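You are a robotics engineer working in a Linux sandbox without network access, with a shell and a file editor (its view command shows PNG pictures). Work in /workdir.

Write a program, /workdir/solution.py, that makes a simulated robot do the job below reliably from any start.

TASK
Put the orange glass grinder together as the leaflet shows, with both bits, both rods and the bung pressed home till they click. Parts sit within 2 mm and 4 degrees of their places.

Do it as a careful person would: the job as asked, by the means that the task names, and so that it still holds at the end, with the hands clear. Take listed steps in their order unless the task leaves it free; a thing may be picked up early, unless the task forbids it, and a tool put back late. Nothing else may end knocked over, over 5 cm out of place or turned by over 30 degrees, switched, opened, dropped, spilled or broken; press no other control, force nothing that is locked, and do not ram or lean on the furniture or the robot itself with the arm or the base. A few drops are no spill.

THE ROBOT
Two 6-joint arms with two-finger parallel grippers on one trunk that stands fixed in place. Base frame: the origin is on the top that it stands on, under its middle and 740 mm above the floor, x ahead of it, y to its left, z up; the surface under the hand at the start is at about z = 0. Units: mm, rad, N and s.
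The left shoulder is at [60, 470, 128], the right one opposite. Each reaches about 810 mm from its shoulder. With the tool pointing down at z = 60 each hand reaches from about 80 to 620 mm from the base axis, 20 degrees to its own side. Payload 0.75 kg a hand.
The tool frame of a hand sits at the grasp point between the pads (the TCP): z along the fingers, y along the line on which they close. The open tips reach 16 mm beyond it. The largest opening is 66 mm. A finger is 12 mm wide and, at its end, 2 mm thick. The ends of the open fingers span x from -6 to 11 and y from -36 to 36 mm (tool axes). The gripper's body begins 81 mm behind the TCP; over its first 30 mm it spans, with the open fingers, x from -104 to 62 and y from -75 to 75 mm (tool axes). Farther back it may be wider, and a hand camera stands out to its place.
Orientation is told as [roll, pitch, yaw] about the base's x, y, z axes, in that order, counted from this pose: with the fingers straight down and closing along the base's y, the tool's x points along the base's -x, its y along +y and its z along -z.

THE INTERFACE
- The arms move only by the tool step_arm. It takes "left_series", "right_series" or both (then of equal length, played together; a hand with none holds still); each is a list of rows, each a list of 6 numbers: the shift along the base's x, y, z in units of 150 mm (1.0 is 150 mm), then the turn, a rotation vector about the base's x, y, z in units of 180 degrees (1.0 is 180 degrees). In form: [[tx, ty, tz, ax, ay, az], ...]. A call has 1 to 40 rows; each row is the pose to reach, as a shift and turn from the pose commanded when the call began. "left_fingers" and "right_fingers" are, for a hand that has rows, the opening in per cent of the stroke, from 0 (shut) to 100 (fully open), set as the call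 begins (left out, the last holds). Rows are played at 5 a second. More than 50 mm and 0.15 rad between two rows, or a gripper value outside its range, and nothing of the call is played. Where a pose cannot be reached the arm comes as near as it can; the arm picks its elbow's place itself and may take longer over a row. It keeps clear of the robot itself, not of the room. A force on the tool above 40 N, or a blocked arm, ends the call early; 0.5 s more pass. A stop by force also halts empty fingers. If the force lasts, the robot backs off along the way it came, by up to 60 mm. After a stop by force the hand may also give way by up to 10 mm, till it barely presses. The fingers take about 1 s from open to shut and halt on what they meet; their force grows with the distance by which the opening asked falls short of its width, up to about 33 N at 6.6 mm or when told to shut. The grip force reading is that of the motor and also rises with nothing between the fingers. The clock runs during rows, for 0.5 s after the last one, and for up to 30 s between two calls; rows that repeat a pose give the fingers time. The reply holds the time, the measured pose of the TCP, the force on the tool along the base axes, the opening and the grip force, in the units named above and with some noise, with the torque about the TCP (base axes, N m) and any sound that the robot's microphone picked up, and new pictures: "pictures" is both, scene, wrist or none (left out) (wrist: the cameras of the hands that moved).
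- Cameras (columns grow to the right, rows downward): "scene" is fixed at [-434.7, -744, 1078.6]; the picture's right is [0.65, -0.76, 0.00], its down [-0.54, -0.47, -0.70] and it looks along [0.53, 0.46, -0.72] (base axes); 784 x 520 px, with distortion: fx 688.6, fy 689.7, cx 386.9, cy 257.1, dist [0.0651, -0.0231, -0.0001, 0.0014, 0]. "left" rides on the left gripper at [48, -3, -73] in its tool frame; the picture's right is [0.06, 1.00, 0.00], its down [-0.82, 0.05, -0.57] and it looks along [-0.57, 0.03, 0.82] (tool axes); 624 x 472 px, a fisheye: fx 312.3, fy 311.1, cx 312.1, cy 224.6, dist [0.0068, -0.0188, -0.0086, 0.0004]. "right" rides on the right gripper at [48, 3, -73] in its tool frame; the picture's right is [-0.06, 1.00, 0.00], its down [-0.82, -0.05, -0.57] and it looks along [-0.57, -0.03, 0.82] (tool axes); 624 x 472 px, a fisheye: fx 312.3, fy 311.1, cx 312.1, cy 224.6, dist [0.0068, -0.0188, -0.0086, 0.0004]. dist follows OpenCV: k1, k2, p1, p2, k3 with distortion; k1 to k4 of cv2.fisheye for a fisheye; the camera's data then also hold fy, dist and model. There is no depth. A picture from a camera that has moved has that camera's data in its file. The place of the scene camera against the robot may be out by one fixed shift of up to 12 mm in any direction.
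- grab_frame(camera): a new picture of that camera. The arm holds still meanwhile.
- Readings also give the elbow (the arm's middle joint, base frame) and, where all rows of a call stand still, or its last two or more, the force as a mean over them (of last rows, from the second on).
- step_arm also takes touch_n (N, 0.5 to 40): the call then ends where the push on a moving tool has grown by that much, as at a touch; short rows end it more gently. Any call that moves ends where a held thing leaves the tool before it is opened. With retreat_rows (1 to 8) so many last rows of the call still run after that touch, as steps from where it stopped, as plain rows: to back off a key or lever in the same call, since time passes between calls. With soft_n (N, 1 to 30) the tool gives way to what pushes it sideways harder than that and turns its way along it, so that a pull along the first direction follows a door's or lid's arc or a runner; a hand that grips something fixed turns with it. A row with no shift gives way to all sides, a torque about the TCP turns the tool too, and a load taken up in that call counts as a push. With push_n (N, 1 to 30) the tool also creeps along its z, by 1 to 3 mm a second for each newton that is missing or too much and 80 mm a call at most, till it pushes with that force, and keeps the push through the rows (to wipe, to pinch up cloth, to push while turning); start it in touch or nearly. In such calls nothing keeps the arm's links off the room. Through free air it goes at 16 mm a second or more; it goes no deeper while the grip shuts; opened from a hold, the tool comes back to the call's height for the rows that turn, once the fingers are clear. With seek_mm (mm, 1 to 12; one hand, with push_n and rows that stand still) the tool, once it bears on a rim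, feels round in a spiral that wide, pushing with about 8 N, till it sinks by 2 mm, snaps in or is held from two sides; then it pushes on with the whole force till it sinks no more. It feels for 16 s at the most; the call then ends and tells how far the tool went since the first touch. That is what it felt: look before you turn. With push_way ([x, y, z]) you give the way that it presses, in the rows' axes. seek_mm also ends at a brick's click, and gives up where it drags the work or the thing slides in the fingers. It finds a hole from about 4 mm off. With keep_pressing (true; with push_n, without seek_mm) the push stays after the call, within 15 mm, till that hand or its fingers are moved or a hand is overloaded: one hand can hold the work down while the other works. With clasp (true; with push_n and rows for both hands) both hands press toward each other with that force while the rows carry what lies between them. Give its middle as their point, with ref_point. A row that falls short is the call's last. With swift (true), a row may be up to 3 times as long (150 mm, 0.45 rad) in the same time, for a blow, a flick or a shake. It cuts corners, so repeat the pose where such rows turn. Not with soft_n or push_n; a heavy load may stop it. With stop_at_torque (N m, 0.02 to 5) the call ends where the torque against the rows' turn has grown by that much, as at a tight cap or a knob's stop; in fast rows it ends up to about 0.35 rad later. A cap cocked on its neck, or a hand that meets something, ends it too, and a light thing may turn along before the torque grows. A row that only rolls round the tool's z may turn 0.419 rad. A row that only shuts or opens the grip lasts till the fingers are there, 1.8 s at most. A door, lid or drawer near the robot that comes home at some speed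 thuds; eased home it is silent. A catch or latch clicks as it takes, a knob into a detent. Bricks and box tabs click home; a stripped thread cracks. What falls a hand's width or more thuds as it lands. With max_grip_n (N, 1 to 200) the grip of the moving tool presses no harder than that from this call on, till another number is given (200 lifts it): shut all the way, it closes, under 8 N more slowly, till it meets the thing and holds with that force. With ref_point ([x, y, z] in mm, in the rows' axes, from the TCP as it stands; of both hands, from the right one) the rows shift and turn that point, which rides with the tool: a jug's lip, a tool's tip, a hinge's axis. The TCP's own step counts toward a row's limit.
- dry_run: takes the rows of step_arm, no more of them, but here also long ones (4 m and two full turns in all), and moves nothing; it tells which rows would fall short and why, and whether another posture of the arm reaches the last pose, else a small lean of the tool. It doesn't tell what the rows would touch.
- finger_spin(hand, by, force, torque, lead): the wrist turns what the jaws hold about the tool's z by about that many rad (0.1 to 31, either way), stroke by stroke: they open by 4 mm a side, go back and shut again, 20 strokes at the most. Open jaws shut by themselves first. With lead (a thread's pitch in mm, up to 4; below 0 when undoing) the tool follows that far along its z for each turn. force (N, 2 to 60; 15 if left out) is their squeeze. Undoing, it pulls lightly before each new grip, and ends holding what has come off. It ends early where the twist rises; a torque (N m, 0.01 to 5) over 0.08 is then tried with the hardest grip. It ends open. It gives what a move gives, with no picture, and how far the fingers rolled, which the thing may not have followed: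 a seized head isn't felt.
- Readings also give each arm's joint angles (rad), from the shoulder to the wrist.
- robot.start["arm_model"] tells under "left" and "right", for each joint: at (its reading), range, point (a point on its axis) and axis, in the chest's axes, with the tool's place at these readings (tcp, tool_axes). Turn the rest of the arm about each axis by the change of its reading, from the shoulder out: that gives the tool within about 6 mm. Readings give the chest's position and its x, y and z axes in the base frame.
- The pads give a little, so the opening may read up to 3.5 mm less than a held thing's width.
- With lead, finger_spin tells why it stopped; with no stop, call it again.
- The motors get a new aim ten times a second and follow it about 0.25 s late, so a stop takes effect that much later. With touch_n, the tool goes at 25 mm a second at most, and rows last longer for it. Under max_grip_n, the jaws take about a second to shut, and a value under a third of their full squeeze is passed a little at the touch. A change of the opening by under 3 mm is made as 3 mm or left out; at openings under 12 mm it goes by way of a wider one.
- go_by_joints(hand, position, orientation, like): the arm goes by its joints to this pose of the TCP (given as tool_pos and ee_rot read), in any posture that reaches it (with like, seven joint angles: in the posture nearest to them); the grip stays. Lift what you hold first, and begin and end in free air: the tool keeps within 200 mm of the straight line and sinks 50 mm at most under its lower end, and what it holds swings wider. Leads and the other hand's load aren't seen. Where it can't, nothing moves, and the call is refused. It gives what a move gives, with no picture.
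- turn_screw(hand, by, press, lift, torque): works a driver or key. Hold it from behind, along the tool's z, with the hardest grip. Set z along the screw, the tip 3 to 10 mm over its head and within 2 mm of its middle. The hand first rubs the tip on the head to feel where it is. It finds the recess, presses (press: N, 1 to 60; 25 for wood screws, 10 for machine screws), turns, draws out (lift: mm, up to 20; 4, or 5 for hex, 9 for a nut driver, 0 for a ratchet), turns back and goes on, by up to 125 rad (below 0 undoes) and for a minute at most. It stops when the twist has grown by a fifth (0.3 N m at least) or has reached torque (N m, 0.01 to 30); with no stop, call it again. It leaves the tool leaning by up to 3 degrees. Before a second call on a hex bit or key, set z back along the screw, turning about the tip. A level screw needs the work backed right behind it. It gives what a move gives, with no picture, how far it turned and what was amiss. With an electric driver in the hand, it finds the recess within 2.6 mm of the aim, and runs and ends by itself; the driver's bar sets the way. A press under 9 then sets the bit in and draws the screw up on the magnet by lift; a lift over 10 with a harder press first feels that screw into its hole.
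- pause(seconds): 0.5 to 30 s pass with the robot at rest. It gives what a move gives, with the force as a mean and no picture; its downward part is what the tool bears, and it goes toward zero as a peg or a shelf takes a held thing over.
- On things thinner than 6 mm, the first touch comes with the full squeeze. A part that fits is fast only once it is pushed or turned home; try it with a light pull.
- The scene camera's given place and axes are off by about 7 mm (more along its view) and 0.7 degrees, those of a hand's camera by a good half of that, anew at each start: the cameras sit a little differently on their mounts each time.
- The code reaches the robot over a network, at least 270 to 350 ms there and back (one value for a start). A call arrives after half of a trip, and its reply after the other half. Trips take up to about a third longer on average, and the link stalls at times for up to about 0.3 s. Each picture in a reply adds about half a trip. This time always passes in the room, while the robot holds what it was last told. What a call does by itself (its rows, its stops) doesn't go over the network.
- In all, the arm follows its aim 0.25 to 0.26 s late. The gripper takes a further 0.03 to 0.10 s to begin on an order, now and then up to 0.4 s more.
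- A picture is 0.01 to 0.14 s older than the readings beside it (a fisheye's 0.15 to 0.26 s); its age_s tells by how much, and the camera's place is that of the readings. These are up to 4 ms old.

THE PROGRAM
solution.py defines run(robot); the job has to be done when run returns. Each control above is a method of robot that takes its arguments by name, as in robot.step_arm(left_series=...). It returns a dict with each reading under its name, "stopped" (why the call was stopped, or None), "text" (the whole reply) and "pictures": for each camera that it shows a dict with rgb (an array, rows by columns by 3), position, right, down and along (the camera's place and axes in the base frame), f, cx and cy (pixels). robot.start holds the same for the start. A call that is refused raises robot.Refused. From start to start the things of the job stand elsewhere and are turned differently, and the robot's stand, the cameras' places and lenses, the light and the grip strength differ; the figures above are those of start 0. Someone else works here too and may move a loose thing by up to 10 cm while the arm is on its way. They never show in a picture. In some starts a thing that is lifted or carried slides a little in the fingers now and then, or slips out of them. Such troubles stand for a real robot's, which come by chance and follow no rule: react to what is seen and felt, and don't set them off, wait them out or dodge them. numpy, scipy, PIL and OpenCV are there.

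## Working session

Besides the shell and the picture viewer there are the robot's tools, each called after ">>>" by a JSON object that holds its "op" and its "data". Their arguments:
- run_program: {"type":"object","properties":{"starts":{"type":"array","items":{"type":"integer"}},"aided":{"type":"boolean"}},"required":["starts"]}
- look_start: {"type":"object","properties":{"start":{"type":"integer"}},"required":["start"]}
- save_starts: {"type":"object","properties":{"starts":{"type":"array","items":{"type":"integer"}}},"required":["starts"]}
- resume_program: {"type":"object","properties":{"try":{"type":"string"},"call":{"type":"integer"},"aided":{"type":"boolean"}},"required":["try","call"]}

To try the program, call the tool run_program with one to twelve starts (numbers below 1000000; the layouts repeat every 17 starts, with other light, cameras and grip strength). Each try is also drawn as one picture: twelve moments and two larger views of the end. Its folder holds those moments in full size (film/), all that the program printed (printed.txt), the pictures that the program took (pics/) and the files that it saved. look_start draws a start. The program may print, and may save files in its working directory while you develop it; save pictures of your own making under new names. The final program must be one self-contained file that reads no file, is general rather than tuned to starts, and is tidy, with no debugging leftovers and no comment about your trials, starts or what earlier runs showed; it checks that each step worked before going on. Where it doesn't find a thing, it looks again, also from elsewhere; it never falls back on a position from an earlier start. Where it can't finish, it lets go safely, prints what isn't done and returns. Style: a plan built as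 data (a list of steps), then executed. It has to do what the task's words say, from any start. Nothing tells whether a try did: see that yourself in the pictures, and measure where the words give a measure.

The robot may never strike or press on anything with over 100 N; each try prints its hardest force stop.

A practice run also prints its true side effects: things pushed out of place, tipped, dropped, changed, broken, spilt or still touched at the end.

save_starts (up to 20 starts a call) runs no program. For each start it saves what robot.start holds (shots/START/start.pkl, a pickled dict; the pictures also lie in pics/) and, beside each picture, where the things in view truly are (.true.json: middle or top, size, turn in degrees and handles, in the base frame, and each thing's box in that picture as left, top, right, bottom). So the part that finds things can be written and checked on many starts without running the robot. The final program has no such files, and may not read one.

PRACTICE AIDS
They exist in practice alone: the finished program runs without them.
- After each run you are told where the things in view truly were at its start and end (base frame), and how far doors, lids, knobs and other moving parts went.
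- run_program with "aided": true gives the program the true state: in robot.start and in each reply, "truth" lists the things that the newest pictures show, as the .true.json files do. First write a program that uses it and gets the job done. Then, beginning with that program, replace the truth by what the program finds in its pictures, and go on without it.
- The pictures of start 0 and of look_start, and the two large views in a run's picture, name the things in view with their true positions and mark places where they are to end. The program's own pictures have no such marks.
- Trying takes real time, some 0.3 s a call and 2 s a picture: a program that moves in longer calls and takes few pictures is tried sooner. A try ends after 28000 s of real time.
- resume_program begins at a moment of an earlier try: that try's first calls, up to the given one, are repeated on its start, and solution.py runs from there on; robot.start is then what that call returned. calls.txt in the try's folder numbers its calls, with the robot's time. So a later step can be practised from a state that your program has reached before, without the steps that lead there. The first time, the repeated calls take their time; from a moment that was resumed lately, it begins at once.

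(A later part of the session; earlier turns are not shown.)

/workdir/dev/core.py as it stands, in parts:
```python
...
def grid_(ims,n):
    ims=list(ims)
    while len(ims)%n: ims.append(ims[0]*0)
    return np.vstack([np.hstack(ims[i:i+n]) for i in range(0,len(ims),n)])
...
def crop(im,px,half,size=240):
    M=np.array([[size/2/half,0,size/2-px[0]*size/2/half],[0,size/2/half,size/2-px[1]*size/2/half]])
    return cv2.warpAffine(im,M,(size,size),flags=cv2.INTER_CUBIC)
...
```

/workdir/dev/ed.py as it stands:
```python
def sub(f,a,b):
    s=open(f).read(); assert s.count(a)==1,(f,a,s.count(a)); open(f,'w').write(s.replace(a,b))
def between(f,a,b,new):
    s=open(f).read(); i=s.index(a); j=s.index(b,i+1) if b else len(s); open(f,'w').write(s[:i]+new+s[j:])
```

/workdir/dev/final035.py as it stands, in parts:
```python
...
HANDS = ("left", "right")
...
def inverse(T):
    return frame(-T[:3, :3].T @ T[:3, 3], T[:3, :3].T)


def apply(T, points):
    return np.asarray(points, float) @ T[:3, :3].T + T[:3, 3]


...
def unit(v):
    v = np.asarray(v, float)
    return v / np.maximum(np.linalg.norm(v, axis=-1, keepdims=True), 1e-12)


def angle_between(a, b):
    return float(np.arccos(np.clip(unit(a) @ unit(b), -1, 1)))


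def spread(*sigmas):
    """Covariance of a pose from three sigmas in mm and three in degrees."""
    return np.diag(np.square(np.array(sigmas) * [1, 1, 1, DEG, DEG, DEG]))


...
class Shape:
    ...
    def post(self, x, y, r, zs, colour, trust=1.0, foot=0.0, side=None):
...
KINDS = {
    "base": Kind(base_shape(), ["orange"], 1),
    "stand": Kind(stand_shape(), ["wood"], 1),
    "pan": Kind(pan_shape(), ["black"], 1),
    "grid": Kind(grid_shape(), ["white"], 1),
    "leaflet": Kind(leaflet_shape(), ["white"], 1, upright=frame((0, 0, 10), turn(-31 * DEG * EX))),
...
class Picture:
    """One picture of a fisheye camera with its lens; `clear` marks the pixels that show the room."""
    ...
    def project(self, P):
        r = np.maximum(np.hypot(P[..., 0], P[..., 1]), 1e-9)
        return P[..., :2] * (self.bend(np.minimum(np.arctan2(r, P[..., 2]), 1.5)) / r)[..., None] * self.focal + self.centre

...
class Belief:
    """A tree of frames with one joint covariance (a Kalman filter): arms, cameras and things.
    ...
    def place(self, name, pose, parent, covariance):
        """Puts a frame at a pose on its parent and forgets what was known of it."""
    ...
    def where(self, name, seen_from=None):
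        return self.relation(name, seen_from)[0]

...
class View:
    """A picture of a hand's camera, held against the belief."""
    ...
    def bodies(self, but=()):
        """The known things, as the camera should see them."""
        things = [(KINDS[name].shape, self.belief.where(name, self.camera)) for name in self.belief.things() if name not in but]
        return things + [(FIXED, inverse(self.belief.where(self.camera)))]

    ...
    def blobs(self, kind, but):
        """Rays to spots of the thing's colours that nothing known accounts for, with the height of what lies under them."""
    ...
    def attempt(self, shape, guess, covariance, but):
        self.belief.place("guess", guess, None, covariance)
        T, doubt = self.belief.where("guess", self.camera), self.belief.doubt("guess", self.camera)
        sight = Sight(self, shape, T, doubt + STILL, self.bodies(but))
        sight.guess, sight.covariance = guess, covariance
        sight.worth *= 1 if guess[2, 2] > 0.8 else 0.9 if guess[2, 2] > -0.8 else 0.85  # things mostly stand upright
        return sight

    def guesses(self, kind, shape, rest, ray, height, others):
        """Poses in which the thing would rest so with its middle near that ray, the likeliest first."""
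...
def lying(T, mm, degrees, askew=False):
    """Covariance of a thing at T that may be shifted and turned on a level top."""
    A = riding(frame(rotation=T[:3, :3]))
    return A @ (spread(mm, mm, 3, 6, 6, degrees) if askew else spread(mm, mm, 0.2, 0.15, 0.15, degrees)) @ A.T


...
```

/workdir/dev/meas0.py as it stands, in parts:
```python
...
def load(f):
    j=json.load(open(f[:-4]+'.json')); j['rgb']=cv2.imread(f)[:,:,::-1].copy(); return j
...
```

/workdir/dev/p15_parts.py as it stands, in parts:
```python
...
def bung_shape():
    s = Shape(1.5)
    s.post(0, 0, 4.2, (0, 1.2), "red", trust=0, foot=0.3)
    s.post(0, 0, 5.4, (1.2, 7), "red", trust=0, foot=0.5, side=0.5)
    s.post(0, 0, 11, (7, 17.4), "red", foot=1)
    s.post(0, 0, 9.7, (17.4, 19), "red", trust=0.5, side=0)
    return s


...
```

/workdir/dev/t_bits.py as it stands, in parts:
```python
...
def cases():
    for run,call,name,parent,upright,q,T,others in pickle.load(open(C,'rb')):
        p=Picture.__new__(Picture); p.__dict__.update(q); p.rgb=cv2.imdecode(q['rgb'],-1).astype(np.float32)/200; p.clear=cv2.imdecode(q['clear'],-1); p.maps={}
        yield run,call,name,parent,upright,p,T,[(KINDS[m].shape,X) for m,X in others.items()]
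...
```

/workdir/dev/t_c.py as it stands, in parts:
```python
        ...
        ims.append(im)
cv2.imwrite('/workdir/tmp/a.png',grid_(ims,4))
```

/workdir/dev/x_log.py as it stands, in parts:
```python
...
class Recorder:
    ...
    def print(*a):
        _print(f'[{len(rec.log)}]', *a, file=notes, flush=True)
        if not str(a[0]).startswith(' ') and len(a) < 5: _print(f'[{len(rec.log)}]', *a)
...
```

```bash
cd /workdir/dev; export OMP_NUM_THREADS=1; cat >> core.py <<'E'
def case_view(k,drop=()):
    p=Picture({**k['data'],'rgb':cv2.imdecode(k['data']['rgb'],1)},k['gain']); p.clear=cv2.imdecode(k['clear'],0)
    b=Belief([])
    for n,T in k['W'].items():
        if n not in drop and n not in HANDS: b.place(n,T,None,spread(1,1,1.5,.3,.3,.3) if 'camera' in n else spread(.3,.3,.3,.1,.1,.1))
    return View(b,k['hand'],p)
E
cat > t_rest2.py <<'E'
"""t_rest2.py NAME [EVERY]: ratings of each rest on the cached cases"""
from core import *
import sys
name=sys.argv[1]; kind=KINDS[name]; every=int(sys.argv[2]) if len(sys.argv)>2 else 1; rows=[]; i=0
tilts=[np.degrees(np.arccos(r[2,2])) for r in kind.rests]
for k in pickle.load(open('/workdir/tmp/cases.pkl','rb')):
    for n,c,tilt,yaw,dist in k['want']:
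        if n!=name: continue
        i+=1
        if tilt<10 and i%every: continue
        but=[x for x in KINDS if KINDS[x] is kind]
        v=case_view(k,but); eye=v.belief.where(v.camera); true=unit(apply(inverse(eye),c))
        bl=[(angle_between(r,true)*dist,r,h) for r,h in v.blobs(kind,[])]
        if not bl or min(b[0] for b in bl)>45: print(k['run'],k['call'],'no blob',tilt,round(dist)); continue
        _,ray,h=min(bl,key=lambda b:b[0]); out=[]
        for rest in kind.rests:
            ss=[v.attempt(kind.shape,T,lying(T,.15*kind.size.max(),14,h>0),[]) for T in v.guesses(kind,kind.shape,rest,ray,h,v.bodies())[:2]]
            s=max(ss,key=lambda s:s.worth); out.append((s.score,s.agreement,s.support,s.distance,s.share,s.good,s.worth))
        rows.append((k['run'],k['call'],int(np.argmin(np.abs(np.array(tilts)-tilt))),dist,np.degrees(np.arccos(-(eye[:3,:3]@ray)[2])),np.array(out)))
pickle.dump(rows,open(f'/workdir/tmp/rest_{name}.pkl','wb'))
E
cat > t_rest3.py <<'E'
from core import *
import sys
rows=pickle.load(open(f'/workdir/tmp/rest_{sys.argv[1]}.pkl','rb'))
for run,call,true,dist,ang,o in rows:
    if o[:,6].argmax()!=true or len(sys.argv)>2 and true>0:
        print(run,call,'true',true,'got',o[:,6].argmax(),f'd{dist:.0f} a{ang:.0f} sh{o[true,4]:.2f}',' | '.join(f'{r[0]:.2f}x{r[1]:.2f} s{r[2]:4.1f}' for r in o))
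for p in (0,.25,.5,.75,1):
  for odds in (1,.9,.8):
    w=lambda o:o[:,0]*o[:,1]*np.maximum(o[:,2]*o[:,3],1e-3)**p*np.r_[1,[odds]*(len(o)-1)]
    print(p,odds,[[f"{sum(w(r[5]).argmax()==t for r in rows if r[2]==t and (r[3]<260)==near and r[5][t,4]>.6)}/{sum(1 for r in rows if r[2]==t and (r[3]<260)==near and r[5][t,4]>.6)}" for t in range(len(rows[0][5]))] for near in (True,False)])
E
time python3 t_rest2.py bung 2; python3 t_rest3.py bung
```

```text
032_start32 29 no blob 45 255
020_start3 10 true 2 got 1 d430 a25 sh0.99 0.61x0.92 s13.2 | 0.67x1.00 s11.8 | 0.70x0.88 s 9.7 | 0.57x0.94 s12.4
020_start3 19 true 2 got 0 d333 a50 sh0.54 0.75x0.84 s 7.6 | 0.79x0.83 s11.5 | 0.70x0.80 s 8.3 | 0.57x0.81 s 7.8
020_start5 10 true 0 got 1 d417 a24 sh0.99 0.79x0.72 s17.3 | 0.68x1.00 s13.0 | 0.59x0.87 s 8.2 | 0.75x0.85 s16.8
020_start8 10 true 0 got 1 d416 a25 sh0.99 0.75x0.79 s15.8 | 0.66x1.00 s13.3 | 0.57x0.95 s 7.8 | 0.68x0.93 s15.3
021_start13 6 true 0 got 1 d415 a21 sh0.99 0.74x0.70 s16.4 | 0.65x0.98 s13.0 | 0.53x0.88 s 6.7 | 0.70x0.90 s15.3
024_start14 166 true 2 got 1 d205 a19 sh0.99 0.35x0.60 s15.8 | 0.49x0.88 s15.8 | 0.50x0.83 s16.3 | 0.38x0.75 s16.8
029_start13 6 true 0 got 1 d415 a21 sh0.99 0.72x0.65 s16.2 | 0.67x0.97 s13.4 | 0.58x0.89 s 7.8 | 0.68x0.82 s15.1
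030_start3 10 true 2 got 1 d428 a25 sh0.99 0.62x0.86 s13.4 | 0.68x0.96 s12.7 | 0.57x0.95 s 7.4 | 0.58x0.95 s12.5
030_start3 19 true 2 got 0 d332 a49 sh0.58 0.76x0.82 s 7.1 | 0.74x0.78 s12.4 | 0.72x0.76 s 6.3 | 0.53x0.83 s 7.5
030_start3 23 true 2 got 1 d226 a50 sh0.50 0.54x0.68 s 9.3 | 0.72x0.83 s12.1 | 0.61x0.76 s10.0 | 0.53x0.75 s10.3
030_start3 32 true 2 got 3 d199 a62 sh0.29 0.43x0.56 s 4.0 | 0.44x0.58 s 9.4 | 0.68x0.48 s 8.0 | 0.60x0.65 s10.9
030_start4 10 true 0 got 1 d395 a17 sh0.99 0.62x0.76 s14.5 | 0.57x0.97 s11.1 | 0.43x1.00 s 5.7 | 0.61x0.88 s13.8
030_start5 180 true 2 got 1 d451 a31 sh0.99 0.70x0.67 s14.1 | 0.77x0.89 s11.9 | 0.57x0.78 s 7.3 | 0.63x0.73 s13.0
030_start5 183 true 2 got 1 d184 a20 sh0.99 0.41x0.80 s20.6 | 0.60x0.88 s19.5 | 0.36x0.88 s12.7 | 0.35x0.77 s17.9
030_start5 188 true 2 got 1 d157 a35 sh0.99 0.37x0.84 s23.1 | 0.60x0.96 s23.4 | 0.39x0.95 s17.1 | 0.34x0.75 s20.7
030_start5 197 true 2 got 1 d112 a21 sh0.99 0.35x0.91 s25.9 | 0.39x0.97 s25.8 | 0.32x0.92 s17.3 | 0.32x0.94 s24.8
032_start32 14 true 1 got 0 d337 a36 sh0.99 0.27x0.95 s 6.6 | 0.26x1.00 s 4.6 | 0.22x0.83 s 4.0 | 0.23x0.97 s 6.7
032_start32 93 true 1 got 2 d397 a57 sh0.99 0.53x0.73 s 8.4 | 0.30x0.85 s 4.4 | 0.56x0.77 s12.0 | 0.49x0.78 s 9.5
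032_start32 160 true 1 got 0 d158 a18 sh0.99 0.46x1.00 s26.0 | 0.48x0.97 s23.6 | 0.32x0.92 s12.7 | 0.42x0.98 s24.6
033_start8 10 true 0 got 1 d416 a25 sh0.99 0.71x0.80 s15.4 | 0.65x1.00 s12.9 | 0.47x0.90 s 6.6 | 0.66x0.89 s14.6
033_start9 176 true 2 got 1 d116 a25 sh0.99 0.40x0.79 s32.6 | 0.58x0.85 s27.9 | 0.64x0.72 s43.8 | 0.37x0.79 s29.5
033_start9 183 true 2 got 1 d100 a28 sh0.99 0.37x0.82 s31.9 | 0.50x0.77 s25.4 | 0.35x0.78 s23.6 | 0.36x0.79 s30.3
034_start0 197 true 3 got 0 d180 a31 sh0.99 0.86x0.87 s46.3 | 0.60x0.92 s25.4 | 0.42x0.91 s14.4 | 0.86x0.86 s44.4
034_start0 199 true 3 got 0 d139 a21 sh0.99 0.86x0.85 s55.1 | 0.64x0.81 s36.2 | 0.41x0.83 s20.6 | 0.86x0.82 s56.9
034_start0 201 true 3 got 0 d125 a24 sh0.99 0.81x0.85 s59.9 | 0.61x0.82 s37.5 | 0.37x0.81 s23.0 | 0.81x0.83 s60.6
034_start0 203 true 3 got 0 d112 a26 sh0.99 0.80x0.74 s67.1 | 0.47x0.71 s29.9 | 0.43x0.67 s29.6 | 0.82x0.73 s67.5
034_start0 209 true 3 got 0 d98 a30 sh0.99 0.76x0.67 s66.9 | 0.58x0.64 s35.1 | 0.36x0.63 s27.4 | 0.77x0.62 s67.2
034_start0 289 true 3 got 0 d160 a35 sh0.99 0.83x0.88 s51.6 | 0.45x0.94 s18.1 | 0.43x0.95 s16.9 | 0.85x0.94 s50.4
034_start0 291 true 3 got 0 d126 a33 sh0.99 0.82x0.93 s65.3 | 0.43x0.88 s28.3 | 0.33x0.91 s16.7 | 0.84x0.89 s64.3
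034_start0 371 true 3 got 0 d160 a49 sh0.99 0.81x0.86 s46.6 | 0.53x0.89 s24.7 | 0.52x0.93 s29.3 | 0.87x0.79 s54.0
034_start4 258 true 2 got 1 d174 a38 sh0.99 0.43x0.91 s24.4 | 0.60x0.87 s25.4 | 0.44x0.92 s22.7 | 0.41x0.96 s23.2
034_start4 260 true 2 got 1 d113 a52 sh0.99 0.32x0.91 s25.6 | 0.43x0.98 s26.7 | 0.34x0.93 s29.0 | 0.32x0.88 s26.1
034_start4 296 true 2 got 1 d163 a20 sh0.99 0.36x0.82 s19.5 | 0.42x0.98 s16.5 | 0.36x0.81 s13.3 | 0.37x0.86 s20.5
0 1 [['41/43', '5/5', '26/35', '2/8'], ['7/21', '3/4', '1/4', '0/0']]
0 0.9 [['43/43', '4/5', '26/35', '0/8'], ['14/21', '2/4', '1/4', '0/0']]
0 0.8 [['43/43', '4/5', '26/35', '0/8'], ['20/21', '1/4', '1/4', '0/0']]
0.25 1 [['43/43', '4/5', '27/35', '3/8'], ['12/21', '2/4', '1/4', '0/0']]
0.25 0.9 [['43/43', '4/5', '27/35', '0/8'], ['17/21', '2/4', '1/4', '0/0']]
0.25 0.8 [['43/43', '4/5', '27/35', '0/8'], ['20/21', '2/4', '1/4', '0/0']]
0.5 1 [['43/43', '4/5', '27/35', '4/8'], ['11/21', '2/4', '1/4', '0/0']]
0.5 0.9 [['43/43', '4/5', '27/35', '0/8'], ['18/21', '2/4', '1/4', '0/0']]
0.5 0.8 [['43/43', '4/5', '27/35', '0/8'], ['20/21', '1/4', '1/4', '0/0']]
0.75 1 [['42/43', '4/5', '27/35', '4/8'], ['11/21', '2/4', '1/4', '0/0']]
0.75 0.9 [['43/43', '4/5', '27/35', '1/8'], ['19/21', '2/4', '1/4', '0/0']]
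0.75 0.8 [['43/43', '4/5', '27/35', '0/8'], ['21/21', '1/4', '1/4', '0/0']]
1 1 [['42/43', '4/5', '28/35', '5/8'], ['10/21', '2/4', '1/4', '0/0']]
1 0.9 [['43/43', '4/5', '28/35', '1/8'], ['19/21', '1/4', '1/4', '0/0']]
1 0.8 [['43/43', '4/5', '28/35', '0/8'], ['21/21', '1/4', '1/4', '0/0']]
real	1m35.224s
user	1m33.618s
sys	0m0.887s
```

```bash
cd /workdir/dev; export OMP_NUM_THREADS=1; cat > cv.py <<'E'
"""cv.py NAME HALF_MM RUN:CALL...: crops of cached cases"""
from core import *
import sys
name=sys.argv[1]; ims=[]; C={f"{k['run']}:{k['call']}":k for k in pickle.load(open('/workdir/tmp/cases.pkl','rb'))}
for a in sys.argv[3:]:
    k=C[a]; v=case_view(k); n,c,tilt,yaw,dist=[w for w in k['want'] if w[0]==name][0]; eye=v.belief.where(v.camera)
    px=v.picture.project(apply(inverse(eye),c)); im=crop(cv2.convertScaleAbs(v.picture.rgb[:,:,::-1],alpha=1.5),px,float(sys.argv[2])*312/dist,380)
    cv2.putText(im,f'{a} t{tilt} z{c[2]:.0f}',(5,22),0,.6,(255,255,255),2); ims.append(im)
cv2.imwrite('/workdir/tmp/a.png',grid_(ims,min(5,len(ims))))
E
python3 cv.py bung 28 034_start0:197 034_start0:201 034_start0:209 034_start0:291 034_start0:371 030_start5:183 030_start5:188 030_start5:197 033_start9:176 033_start9:183 034_start4:258 034_start4:260 034_start4:296 024_start14:166 032_start32:160
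```

```text
(no output)
```

View /workdir/tmp/a.png

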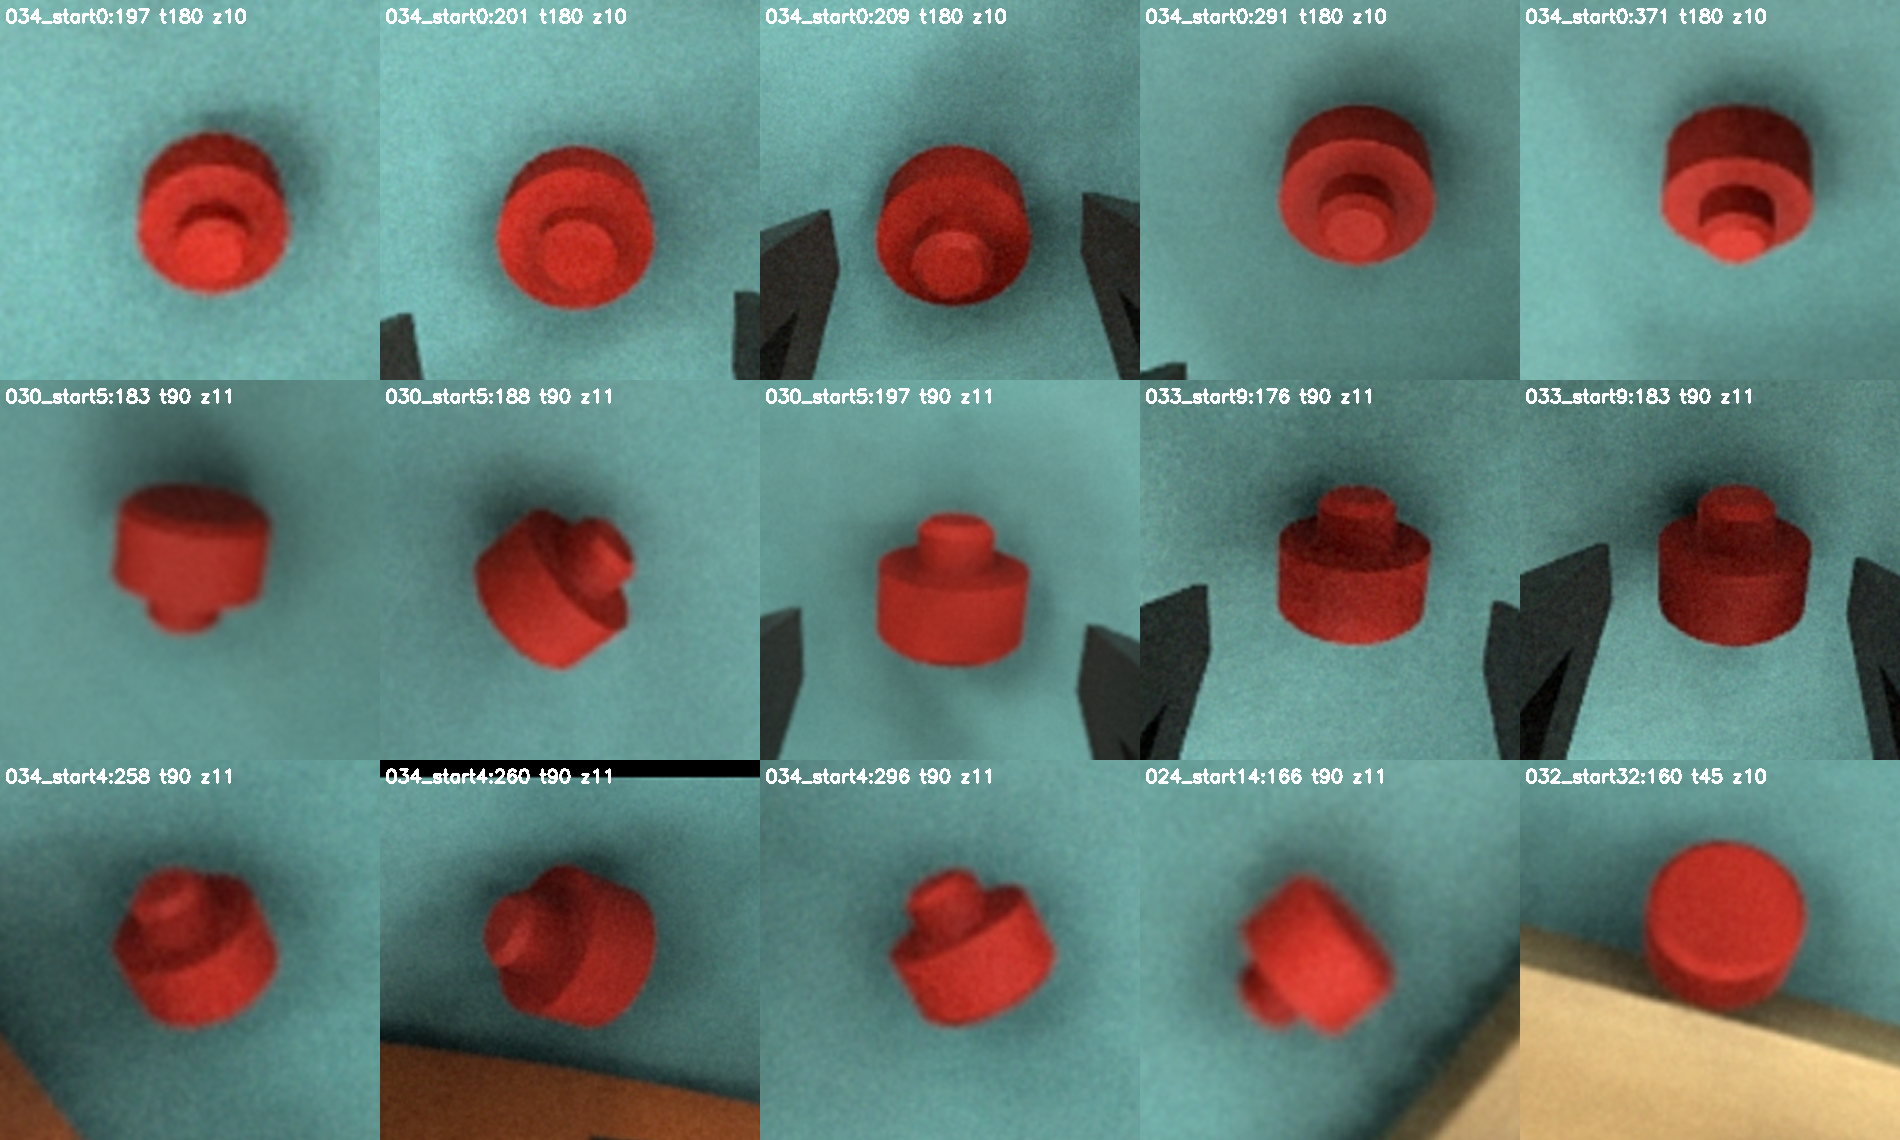

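```bash
cd /workdir/dev; export OMP_NUM_THREADS=1; python3 - <<'E'
from ed import *
sub('p15_parts.py','''    s.post(0, 0, 4.2, (0, 1.2), "red", trust=0, foot=0.3)
    s.post(0, 0, 5.4, (1.2, 7), "red", trust=0, foot=0.5, side=0.5)
''','''    s.post(0, 0, 4.1, (0, 2.3), "red", trust=0, foot=0.3)
    s.post(0, 0, 5.4, (2.3, 7), "red", foot=1, side=0.5)
''')
sub('t_rest2.py',"v.bodies())[:2]]","v.bodies())[:K]]")
sub('t_rest2.py',"rows=[]; i=0","rows=[]; i=0; K=int(sys.argv[3])")
E
time python3 t_rest2.py bung 2 6; python3 t_rest3.py bung
```

```text
032_start32 29 no blob 45 255
020_start3 19 true 2 got 0 d333 a50 sh0.59 0.75x0.84 s 7.6 | 0.79x0.83 s11.5 | 0.82x0.77 s15.2 | 0.49x0.74 s 8.1
020_start3 21 true 2 got 1 d248 a46 sh0.57 0.58x0.80 s10.9 | 0.80x0.88 s12.7 | 0.85x0.82 s19.2 | 0.44x0.83 s10.1
020_start3 25 true 2 got 1 d207 a58 sh0.52 0.48x0.82 s 7.6 | 0.80x0.75 s13.8 | 0.57x0.85 s14.5 | 0.39x0.70 s 8.8
020_start5 10 true 0 got 1 d417 a24 sh0.99 0.79x0.72 s17.3 | 0.72x0.99 s14.1 | 0.58x0.82 s 8.9 | 0.69x0.76 s16.6
020_start8 10 true 0 got 1 d416 a25 sh0.99 0.75x0.79 s15.8 | 0.68x1.00 s13.3 | 0.54x0.88 s 8.3 | 0.61x0.93 s15.3
021_start13 6 true 0 got 1 d415 a21 sh0.99 0.74x0.70 s16.4 | 0.66x0.99 s12.9 | 0.56x0.92 s 8.3 | 0.65x0.90 s15.6
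029_start13 6 true 0 got 1 d415 a21 sh0.99 0.72x0.65 s16.2 | 0.69x0.97 s13.4 | 0.57x0.84 s 8.4 | 0.63x0.81 s15.2
030_start3 19 true 2 got 0 d332 a49 sh0.55 0.76x0.82 s 7.1 | 0.74x0.78 s12.4 | 0.78x0.78 s 8.2 | 0.46x0.80 s 8.0
030_start4 10 true 0 got 1 d395 a17 sh0.99 0.62x0.76 s14.5 | 0.60x0.96 s11.4 | 0.45x1.00 s 5.7 | 0.57x0.88 s14.0
030_start5 180 true 2 got 1 d451 a31 sh0.99 0.70x0.67 s14.1 | 0.78x0.89 s12.8 | 0.80x0.71 s10.7 | 0.57x0.70 s13.1
030_start5 183 true 2 got 1 d184 a20 sh0.99 0.41x0.80 s20.6 | 0.63x0.89 s19.9 | 0.31x0.93 s12.7 | 0.33x0.79 s19.5
032_start32 16 true 1 got 0 d366 a53 sh0.99 0.62x0.95 s12.6 | 0.62x1.00 s12.4 | 0.58x1.00 s11.3 | 0.40x1.00 s11.6
033_start8 10 true 0 got 1 d416 a25 sh0.99 0.71x0.80 s15.4 | 0.66x1.00 s12.9 | 0.55x0.90 s 8.7 | 0.60x0.89 s14.6
034_start0 197 true 3 got 0 d180 a31 sh0.99 0.86x0.87 s46.3 | 0.58x0.92 s22.8 | 0.53x0.82 s29.3 | 0.82x0.86 s52.0
034_start0 199 true 3 got 0 d139 a21 sh0.99 0.86x0.85 s55.1 | 0.64x0.81 s36.2 | 0.38x0.78 s22.8 | 0.81x0.82 s65.9
034_start0 201 true 3 got 0 d125 a24 sh0.99 0.81x0.85 s59.9 | 0.61x0.82 s37.5 | 0.37x0.79 s25.6 | 0.77x0.84 s71.5
034_start0 203 true 3 got 0 d112 a26 sh0.99 0.80x0.74 s67.1 | 0.64x0.71 s39.8 | 0.37x0.73 s29.5 | 0.76x0.71 s74.6
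034_start0 209 true 3 got 0 d98 a30 sh0.99 0.76x0.67 s66.9 | 0.58x0.64 s35.1 | 0.40x0.63 s35.4 | 0.71x0.69 s73.8
034_start0 289 true 3 got 0 d160 a35 sh0.99 0.83x0.88 s51.6 | 0.63x0.82 s29.0 | 0.40x0.94 s16.1 | 0.83x0.93 s59.6
034_start0 291 true 3 got 0 d126 a33 sh0.99 0.82x0.93 s65.3 | 0.47x0.90 s27.3 | 0.32x0.90 s21.3 | 0.81x0.91 s75.9
034_start0 371 true 3 got 0 d160 a49 sh0.99 0.81x0.85 s45.1 | 0.71x0.75 s33.5 | 0.58x0.88 s42.4 | 0.82x0.86 s58.6
0 1 [['43/43', '5/5', '34/35', '2/8'], ['7/21', '4/4', '3/4', '0/0']]
0 0.9 [['43/43', '5/5', '34/35', '0/8'], ['15/21', '3/4', '3/4', '0/0']]
0 0.8 [['43/43', '5/5', '34/35', '0/8'], ['19/21', '2/4', '2/4', '0/0']]
0.25 1 [['43/43', '5/5', '34/35', '3/8'], ['12/21', '3/4', '3/4', '0/0']]
0.25 0.9 [['43/43', '5/5', '34/35', '0/8'], ['17/21', '1/4', '3/4', '0/0']]
0.25 0.8 [['43/43', '5/5', '34/35', '0/8'], ['20/21', '1/4', '2/4', '0/0']]
0.5 1 [['43/43', '5/5', '34/35', '6/8'], ['15/21', '3/4', '3/4', '0/0']]
0.5 0.9 [['43/43', '5/5', '34/35', '2/8'], ['18/21', '1/4', '3/4', '0/0']]
0.5 0.8 [['43/43', '5/5', '34/35', '0/8'], ['20/21', '1/4', '2/4', '0/0']]
0.75 1 [['43/43', '5/5', '34/35', '7/8'], ['15/21', '3/4', '3/4', '0/0']]
0.75 0.9 [['43/43', '5/5', '34/35', '2/8'], ['20/21', '1/4', '2/4', '0/0']]
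0.75 0.8 [['43/43', '5/5', '34/35', '1/8'], ['21/21', '1/4', '2/4', '0/0']]
1 1 [['43/43', '5/5', '34/35', '8/8'], ['16/21', '2/4', '3/4', '0/0']]
1 0.9 [['43/43', '5/5', '34/35', '4/8'], ['20/21', '1/4', '2/4', '0/0']]
1 0.8 [['43/43', '5/5', '34/35', '1/8'], ['21/21', '1/4', '2/4', '0/0']]
real	2m26.851s
user	2m25.988s
sys	0m0.766s
```

```bash
cd /workdir/dev; export OMP_NUM_THREADS=1; cat > t_rest3.py <<'E'
from core import *
import sys
rows=pickle.load(open(f'/workdir/tmp/rest_{sys.argv[1]}.pkl','rb'))
for nm,w in (('worth',lambda o:o[:,0]*o[:,1]),('worth*sup',lambda o:o[:,0]*o[:,1]*o[:,2]*o[:,3]),('merit*agr',lambda o:o[:,1]*o[:,3]*o[:,2]*(1-.3/np.maximum(o[:,0],.01))),('merit45*agr',lambda o:o[:,1]*o[:,3]*o[:,2]*(1-.45/np.maximum(o[:,0],.01)))):
  print(nm)
  for near in (True,False):
    for t in range(len(rows[0][5])):
        R=[w(r[5]) for r in rows if r[2]==t and (r[3]<260)==near and r[5][t,4]>.6]
        if R: 
            R=np.array(R); R=R/np.maximum(R[:,t:t+1],1e-9); print('  near' if near else '  far ',t,len(R),'max',R.max(0),'p80',np.percentile(R,80,axis=0),'med',np.median(R,0))
E
python3 t_rest3.py bung; (python3 t_rest2.py "large bit" 2 4; python3 t_rest3.py "large bit") > /workdir/tmp/o1.txt & (python3 t_rest2.py "sponge" 3 4; python3 t_rest3.py "sponge";python3 t_rest2.py "small bit" 3 4; python3 t_rest3.py "small bit") > /workdir/tmp/o2.txt; wait; cat /workdir/tmp/o1.txt /workdir/tmp/o2.txt
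```

```text
worth
  near 0 43 max [1.   0.98 0.86 0.85] p80 [1.   0.82 0.57 0.81] med [1.   0.72 0.52 0.79]
  near 1 5 max [0.67 1.   0.62 0.51] p80 [0.63 1.   0.58 0.48] med [0.58 1.   0.57 0.44]
  near 2 35 max [1.13 1.93 1.   0.89] p80 [0.53 0.8  1.   0.47] med [0.48 0.74 1.   0.45]
  near 3 8 max [1.11 0.84 0.71 1.  ] p80 [1.08 0.78 0.58 1.  ] med [1.05 0.76 0.5  1.  ]
  far  0 21 max [1.   1.43 1.02 1.12] p80 [1.   1.15 0.95 0.99] med [1.   1.02 0.85 0.92]
  far  1 4 max [0.94 1.   0.94 0.7 ] p80 [0.92 1.   0.93 0.66] med [0.8  1.   0.89 0.64]
  far  2 4 max [0.82 1.23 1.   0.76] p80 [0.82 1.06 1.   0.76] med [0.8  0.95 1.   0.73]
worth*sup
  near 0 43 max [1.   0.79 0.8  0.88] p80 [1.   0.52 0.31 0.79] med [1.   0.42 0.23 0.75]
  near 1 5 max [0.56 1.   0.54 0.43] p80 [0.53 1.   0.52 0.37] med [0.48 1.   0.5  0.33]
  near 2 35 max [1.84 3.05 1.   1.38] p80 [0.34 0.51 1.   0.34] med [0.27 0.43 1.   0.28]
  near 3 8 max [0.99 0.45 0.5  1.  ] p80 [0.94 0.43 0.3  1.  ] med [0.9  0.38 0.18 1.  ]
  far  0 21 max [1.   1.18 0.78 1.07] p80 [1.   0.97 0.56 0.95] med [1.   0.78 0.48 0.9 ]
  far  1 4 max [1.01 1.   1.22 0.81] p80 [0.97 1.   1.11 0.69] med [0.8  1.   0.93 0.6 ]
  far  2 4 max [1.09 1.47 1.   0.87] p80 [1.01 1.16 1.   0.86] med [0.81 0.85 1.   0.7 ]
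merit*agr
  near 0 43 max [1.   0.8  0.83 0.93] p80 [1.   0.54 0.3  0.83] med [1.   0.45 0.19 0.78]
  near 1 5 max [0.53 1.   0.5  0.23] p80 [0.52 1.   0.47 0.14] med [0.47 1.   0.45 0.09]
  near 2 35 max [ 9.38 19.95  1.    3.02] p80 [0.23 0.52 1.   0.15] med [ 0.13  0.41  1.   -0.  ]
  near 3 8 max [0.97 0.47 0.53 1.  ] p80 [0.92 0.45 0.29 1.  ] med [0.88 0.4  0.12 1.  ]
  far  0 21 max [1.  1.2 0.8 1.1] p80 [1.   0.99 0.59 0.99] med [1.   0.8  0.5  0.93]
  far  1 4 max [0.95 1.   1.22 0.49] p80 [0.76 1.   0.99 0.46] med [0.62 1.   0.58 0.4 ]
  far  2 4 max [1.14 1.48 1.   0.93] p80 [1.06 1.19 1.   0.9 ] med [0.84 0.89 1.   0.73]
merit45*agr
  near 0 43 max [1.   0.73 0.69 0.79] p80 [1.   0.47 0.05 0.66] med [ 1.    0.34 -0.06  0.58]
  near 1 5 max [ 0.21  1.   -0.01 -0.64] p80 [ 0.1   1.   -0.07 -0.66] med [ 0.05  1.   -0.09 -0.67]
  near 2 35 max [1.53e-01 9.46e+11 1.00e+00 2.49e-02] p80 [-0.2   0.35  1.   -0.46] med [-0.49  0.11  1.   -0.82]
  near 3 8 max [1.02 0.41 0.34 1.  ] p80 [0.96 0.38 0.08 1.  ] med [ 0.91  0.3  -0.15  1.  ]
  far  0 21 max [1.   1.14 0.77 0.97] p80 [1.   0.91 0.52 0.89] med [1.   0.76 0.34 0.82]
  far  1 4 max [ 0.92  1.    1.36 -0.28] p80 [ 0.6   1.    0.98 -0.38] med [ 0.27  1.    0.32 -0.49]
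  far  2 4 max [1.01 1.46 1.   0.6 ] p80 [0.88 1.09 1.   0.53] med [0.63 0.77 1.   0.41]
020_start0 194 no blob 0 220
030_start0 256 no blob 0 217
034_start0 658 no blob 0 220
worth
  near 0 42 max [1.   0.37 1.04] p80 [1.   0.1  0.82] med [1.   0.08 0.79]
  near 1 8 max [0.12 1.   0.15] p80 [0.11 1.   0.09] med [0.07 1.   0.07]
  far  0 23 max [1.   0.3  1.07] p80 [1.   0.23 1.02] med [1.   0.16 0.91]
worth*sup
  near 0 42 max [1.   0.11 0.99] p80 [1.   0.02 0.72] med [1.   0.01 0.68]
  near 1 8 max [0.05 1.   0.05] p80 [0.04 1.   0.02] med [0.02 1.   0.01]
  far  0 23 max [1.   0.12 1.1 ] p80 [1.   0.09 0.98] med [1.   0.07 0.89]
merit*agr
  near 0 42 max [1.   0.07 1.  ] p80 [ 1.   -0.02  0.73] med [ 1.   -0.14  0.69]
  near 1 8 max [-0.  1. -0.] p80 [-0.03  1.   -0.04] med [-0.17  1.   -0.3 ]
  far  0 23 max [1.   0.09 1.1 ] p80 [1.   0.06 1.  ] med [1.   0.04 0.89]
merit45*agr
  near 0 42 max [ 1.   -0.    0.93] p80 [ 1.   -0.22  0.62] med [ 1.   -0.52  0.54]
  near 1 8 max [-0.  1. -0.] p80 [-0.14  1.   -0.26] med [-0.83  1.   -1.  ]
  far  0 23 max [ 1.   -0.    1.11] p80 [ 1.   -0.04  0.97] med [ 1.   -0.15  0.87]
worth
  near 0 36 max [1.   0.57 0.42] p80 [1.   0.37 0.34] med [1.  0.3 0.2]
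  far  0 9 max [1.   0.6  0.83] p80 [1.   0.44 0.57] med [1.   0.36 0.36]
worth*sup
  near 0 36 max [1.   0.45 0.3 ] p80 [1.   0.22 0.17] med [1.   0.15 0.07]
  far  0 9 max [1.   0.49 0.86] p80 [1.   0.29 0.43] med [1.   0.22 0.22]
merit*agr
  near 0 36 max [1.   0.38 0.21] p80 [1.   0.13 0.11] med [ 1.    0.03 -0.11]
  far  0 9 max [1.  0.5 0.8] p80 [1.   0.24 0.34] med [1.   0.12 0.16]
merit45*agr
  near 0 36 max [ 1.    0.08 -0.11] p80 [ 1.   -0.24 -0.19] med [ 1.   -0.45 -0.59]
  far  0 9 max [1.   0.26 0.25] p80 [ 1.   -0.09 -0.01] med [ 1.  -0.3 -0.3]
worth
  near 0 31 max [1.   0.76] p80 [1.   0.51] med [1.   0.35]
  far  0 14 max [1.  1.1] p80 [1.   0.83] med [1.   0.64]
worth*sup
  near 0 31 max [1.   0.74] p80 [1.   0.36] med [1.   0.19]
  far  0 14 max [1.  1.1] p80 [1.   0.75] med [1.   0.61]
merit*agr
  near 0 31 max [1.   0.78] p80 [1.   0.24] med [ 1.   -0.04]
  far  0 14 max [1.   1.09] p80 [1.   0.76] med [1.   0.52]
merit45*agr
  near 0 31 max [1.   0.35] p80 [ 1.   -0.35] med [ 1.  -0.8]
  far  0 14 max [1.   0.82] p80 [1.   0.54] med [1.   0.11]
```

```bash
cd /workdir/dev; export OMP_NUM_THREADS=1; grep -n "rod" /workdir/runs/034_start2/notes.txt | head -50; grep -n "rod" /workdir/runs/034_start0/notes.txt | head -40; python3 sv.py 034_start2 570 625 0.8
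```

```text
128:[571] first rod left -0.25 tilt -22 at [ 0.  0. 33.] False
131:[589] first rod: DROPPED at [346.  31.  99.]
132:[592] first rod: let fall
133:[596] first rod left 3.92 tilt -60 at [ 0.  0. 33.] False
134:[602] first rod left 6.99 tilt -60 at [ 0.  0. 48.] False
135:[604] first rod: lost sight of it on the way down
136:[607] first rod left 4.12 tilt -60 at [ 0.  0. 33.] False
137:[609] first rod: lost sight of it on the way down
138:[612] first rod left 4.26 tilt -60 at [ 0.  0. 33.] False
139:[614] first rod: lost sight of it on the way down
140:[617] first rod left 4.6 tilt -60 at [ 0.  0. 33.] False
141:[619] first rod: lost sight of it on the way down
142:[622] first rod left 4.81 tilt -60 at [ 0.  0. 33.] False
143:[626] first rod: lost sight of it on the way down
144:[630] first rod left 5.19 tilt -60 at [ 0.  0. 33.] False
145:[632] first rod: lost sight of it on the way down
146:[635] first rod left 5.54 tilt -60 at [ 0.  0. 33.] False
147:[637] first rod: lost sight of it on the way down
148:[640] first rod left 5.82 tilt -60 at [ 0.  0. 33.] False
149:[642] first rod: lost sight of it on the way down
150:[645] first rod left 6.14 tilt -60 at [ 0.  0. 33.] False
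151:[647] first rod: lost sight of it on the way down
152:[650] first rod left 6.46 tilt -60 at [ 0.  0. 33.] False
153:[652] first rod: lost sight of it on the way down
154:[655] first rod left 6.77 tilt -60 at [ 0.  0. 33.] False
155:[659] first rod: lost sight of it on the way down
156:[663] not done: first rod, second rod, shield
215:[930] first rod right -0.21 tilt -30 at [ 0.  0. 33.] False
218:[953] first rod: DROPPED at [347. -74. 152.]
219:[956] first rod: let fall
220:[961] first rod left 2.67 tilt -60 at [ 0.  0. 64.] False
221:[964] first rod left 2.35 tilt -60 at [ 0.  0. 64.] False
224:[985]       only ['grid', 'first rod']
225:[987]       only ['grid', 'first rod']
226:[989]       only ['grid', 'first rod']
227:[989]    close first rod [14.66  2.2   0.67  0.38]
237:[1012]       only ['grid', 'first rod']
238:[1014]       only ['grid', 'first rod']
239:[1016]       only ['grid', 'first rod']
240:[1016]    close first rod [5.23 1.35 4.62 0.54]
258:[1064] first rod: it doesn't sit right
259:[1067] first rod right 0.52 tilt -15 at [ 0.  0. 64.] False
260:[1069] first rod: lost sight of it on the way down
261:[1091] first rod: can't get a close look at the first rod
262:[1094] second rod left -0.26 tilt -15 at [ 0.  0. 33.] False
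265:[1115] second rod: DROPPED at [383.   4. 110.]
266:[1118] second rod: let fall
267:[1121] second rod: no way to take hold of it
268:[1136] second rod: no way to take hold of it
269:[1150] second rod left 1.66 tilt -53 at [ 0.  0. 64.] False
270:[1178] second rod left 0.94 tilt -22 at [ 0.  0. 64.] False
271:[1180] second rod: lost sight of it on the way down
272:[1239] second rod: can't find the second rod
273:[1298] second rod: can't find the second rod
274:[1327] second rod: can't get a close look at the second rod
275:[1344] second rod: can't get a close look at the second rod
276:[1372] second rod: can't get a close look at the second rod
277:[1404] second rod: can't get a close look at the second rod
278:[1418] second rod: can't get a close look at the second rod
279:[1432] second rod: can't get a close look at the second rod
280:[1433] not done: first rod, second rod, shield
571 l stand 0.81 0.95 s205 x3 | first rod 0.74 0.77 s41 x0 |
573 l stand 0.75 0.99 s129 x1 | first rod 0.70 0.69 s47 x1 |
575 l stand 0.79 0.98 s161 x2 | first rod 0.71 0.71 s59 x1 |
577 l stand 0.83 0.98 s157 x1 | first rod 0.76 0.65 s78 x2 |
584 l stand 0.82 0.99 s135 x3 | first rod 0.78 0.62 s89 x1 |
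588 l stand 0.77 0.99 s178 x4 | first rod 0.85 0.46 s69 x1 |
596 r stand 0.79 0.92 s103 x3 | first rod 0.51 0.77 s27 x1 |
600 l grid 0.82 0.92 s123 x4 | stand 0.53 1.00 s101 x8 |
602 l base 0.66 0.79 s85 x5 | stand 0.80 0.97 s132 x26 | first rod 0.53 0.93 s29 x0 |
604 l stand 0.70 1.00 s105 x6 | first rod!! 0.34 0.79 s29 x-1 |
607 l base 0.61 0.69 s70 x3 | stand 0.75 0.98 s112 x20 | first rod 0.50 0.91 s35 x1 |
609 l first rod!! 0.36 0.83 s31 x-1 |
612 l base 0.61 0.67 s69 x1 | stand 0.74 0.99 s111 x18 | first rod 0.48 0.91 s33 x1 |
614 l first rod!! 0.35 0.86 s30 x-1 |
617 l base 0.61 0.66 s68 x5 | stand 0.82 0.97 s130 x21 | first rod 0.49 0.89 s33 x0 |
619 l first rod!! 0.35 0.81 s30 x-1 |
622 l base 0.61 0.71 s68 x4 | stand 0.83 0.99 s131 x19 | first rod 0.47 0.88 s32 x2 |
624 l first rod 0.38 0.83 s32 x4 |
```

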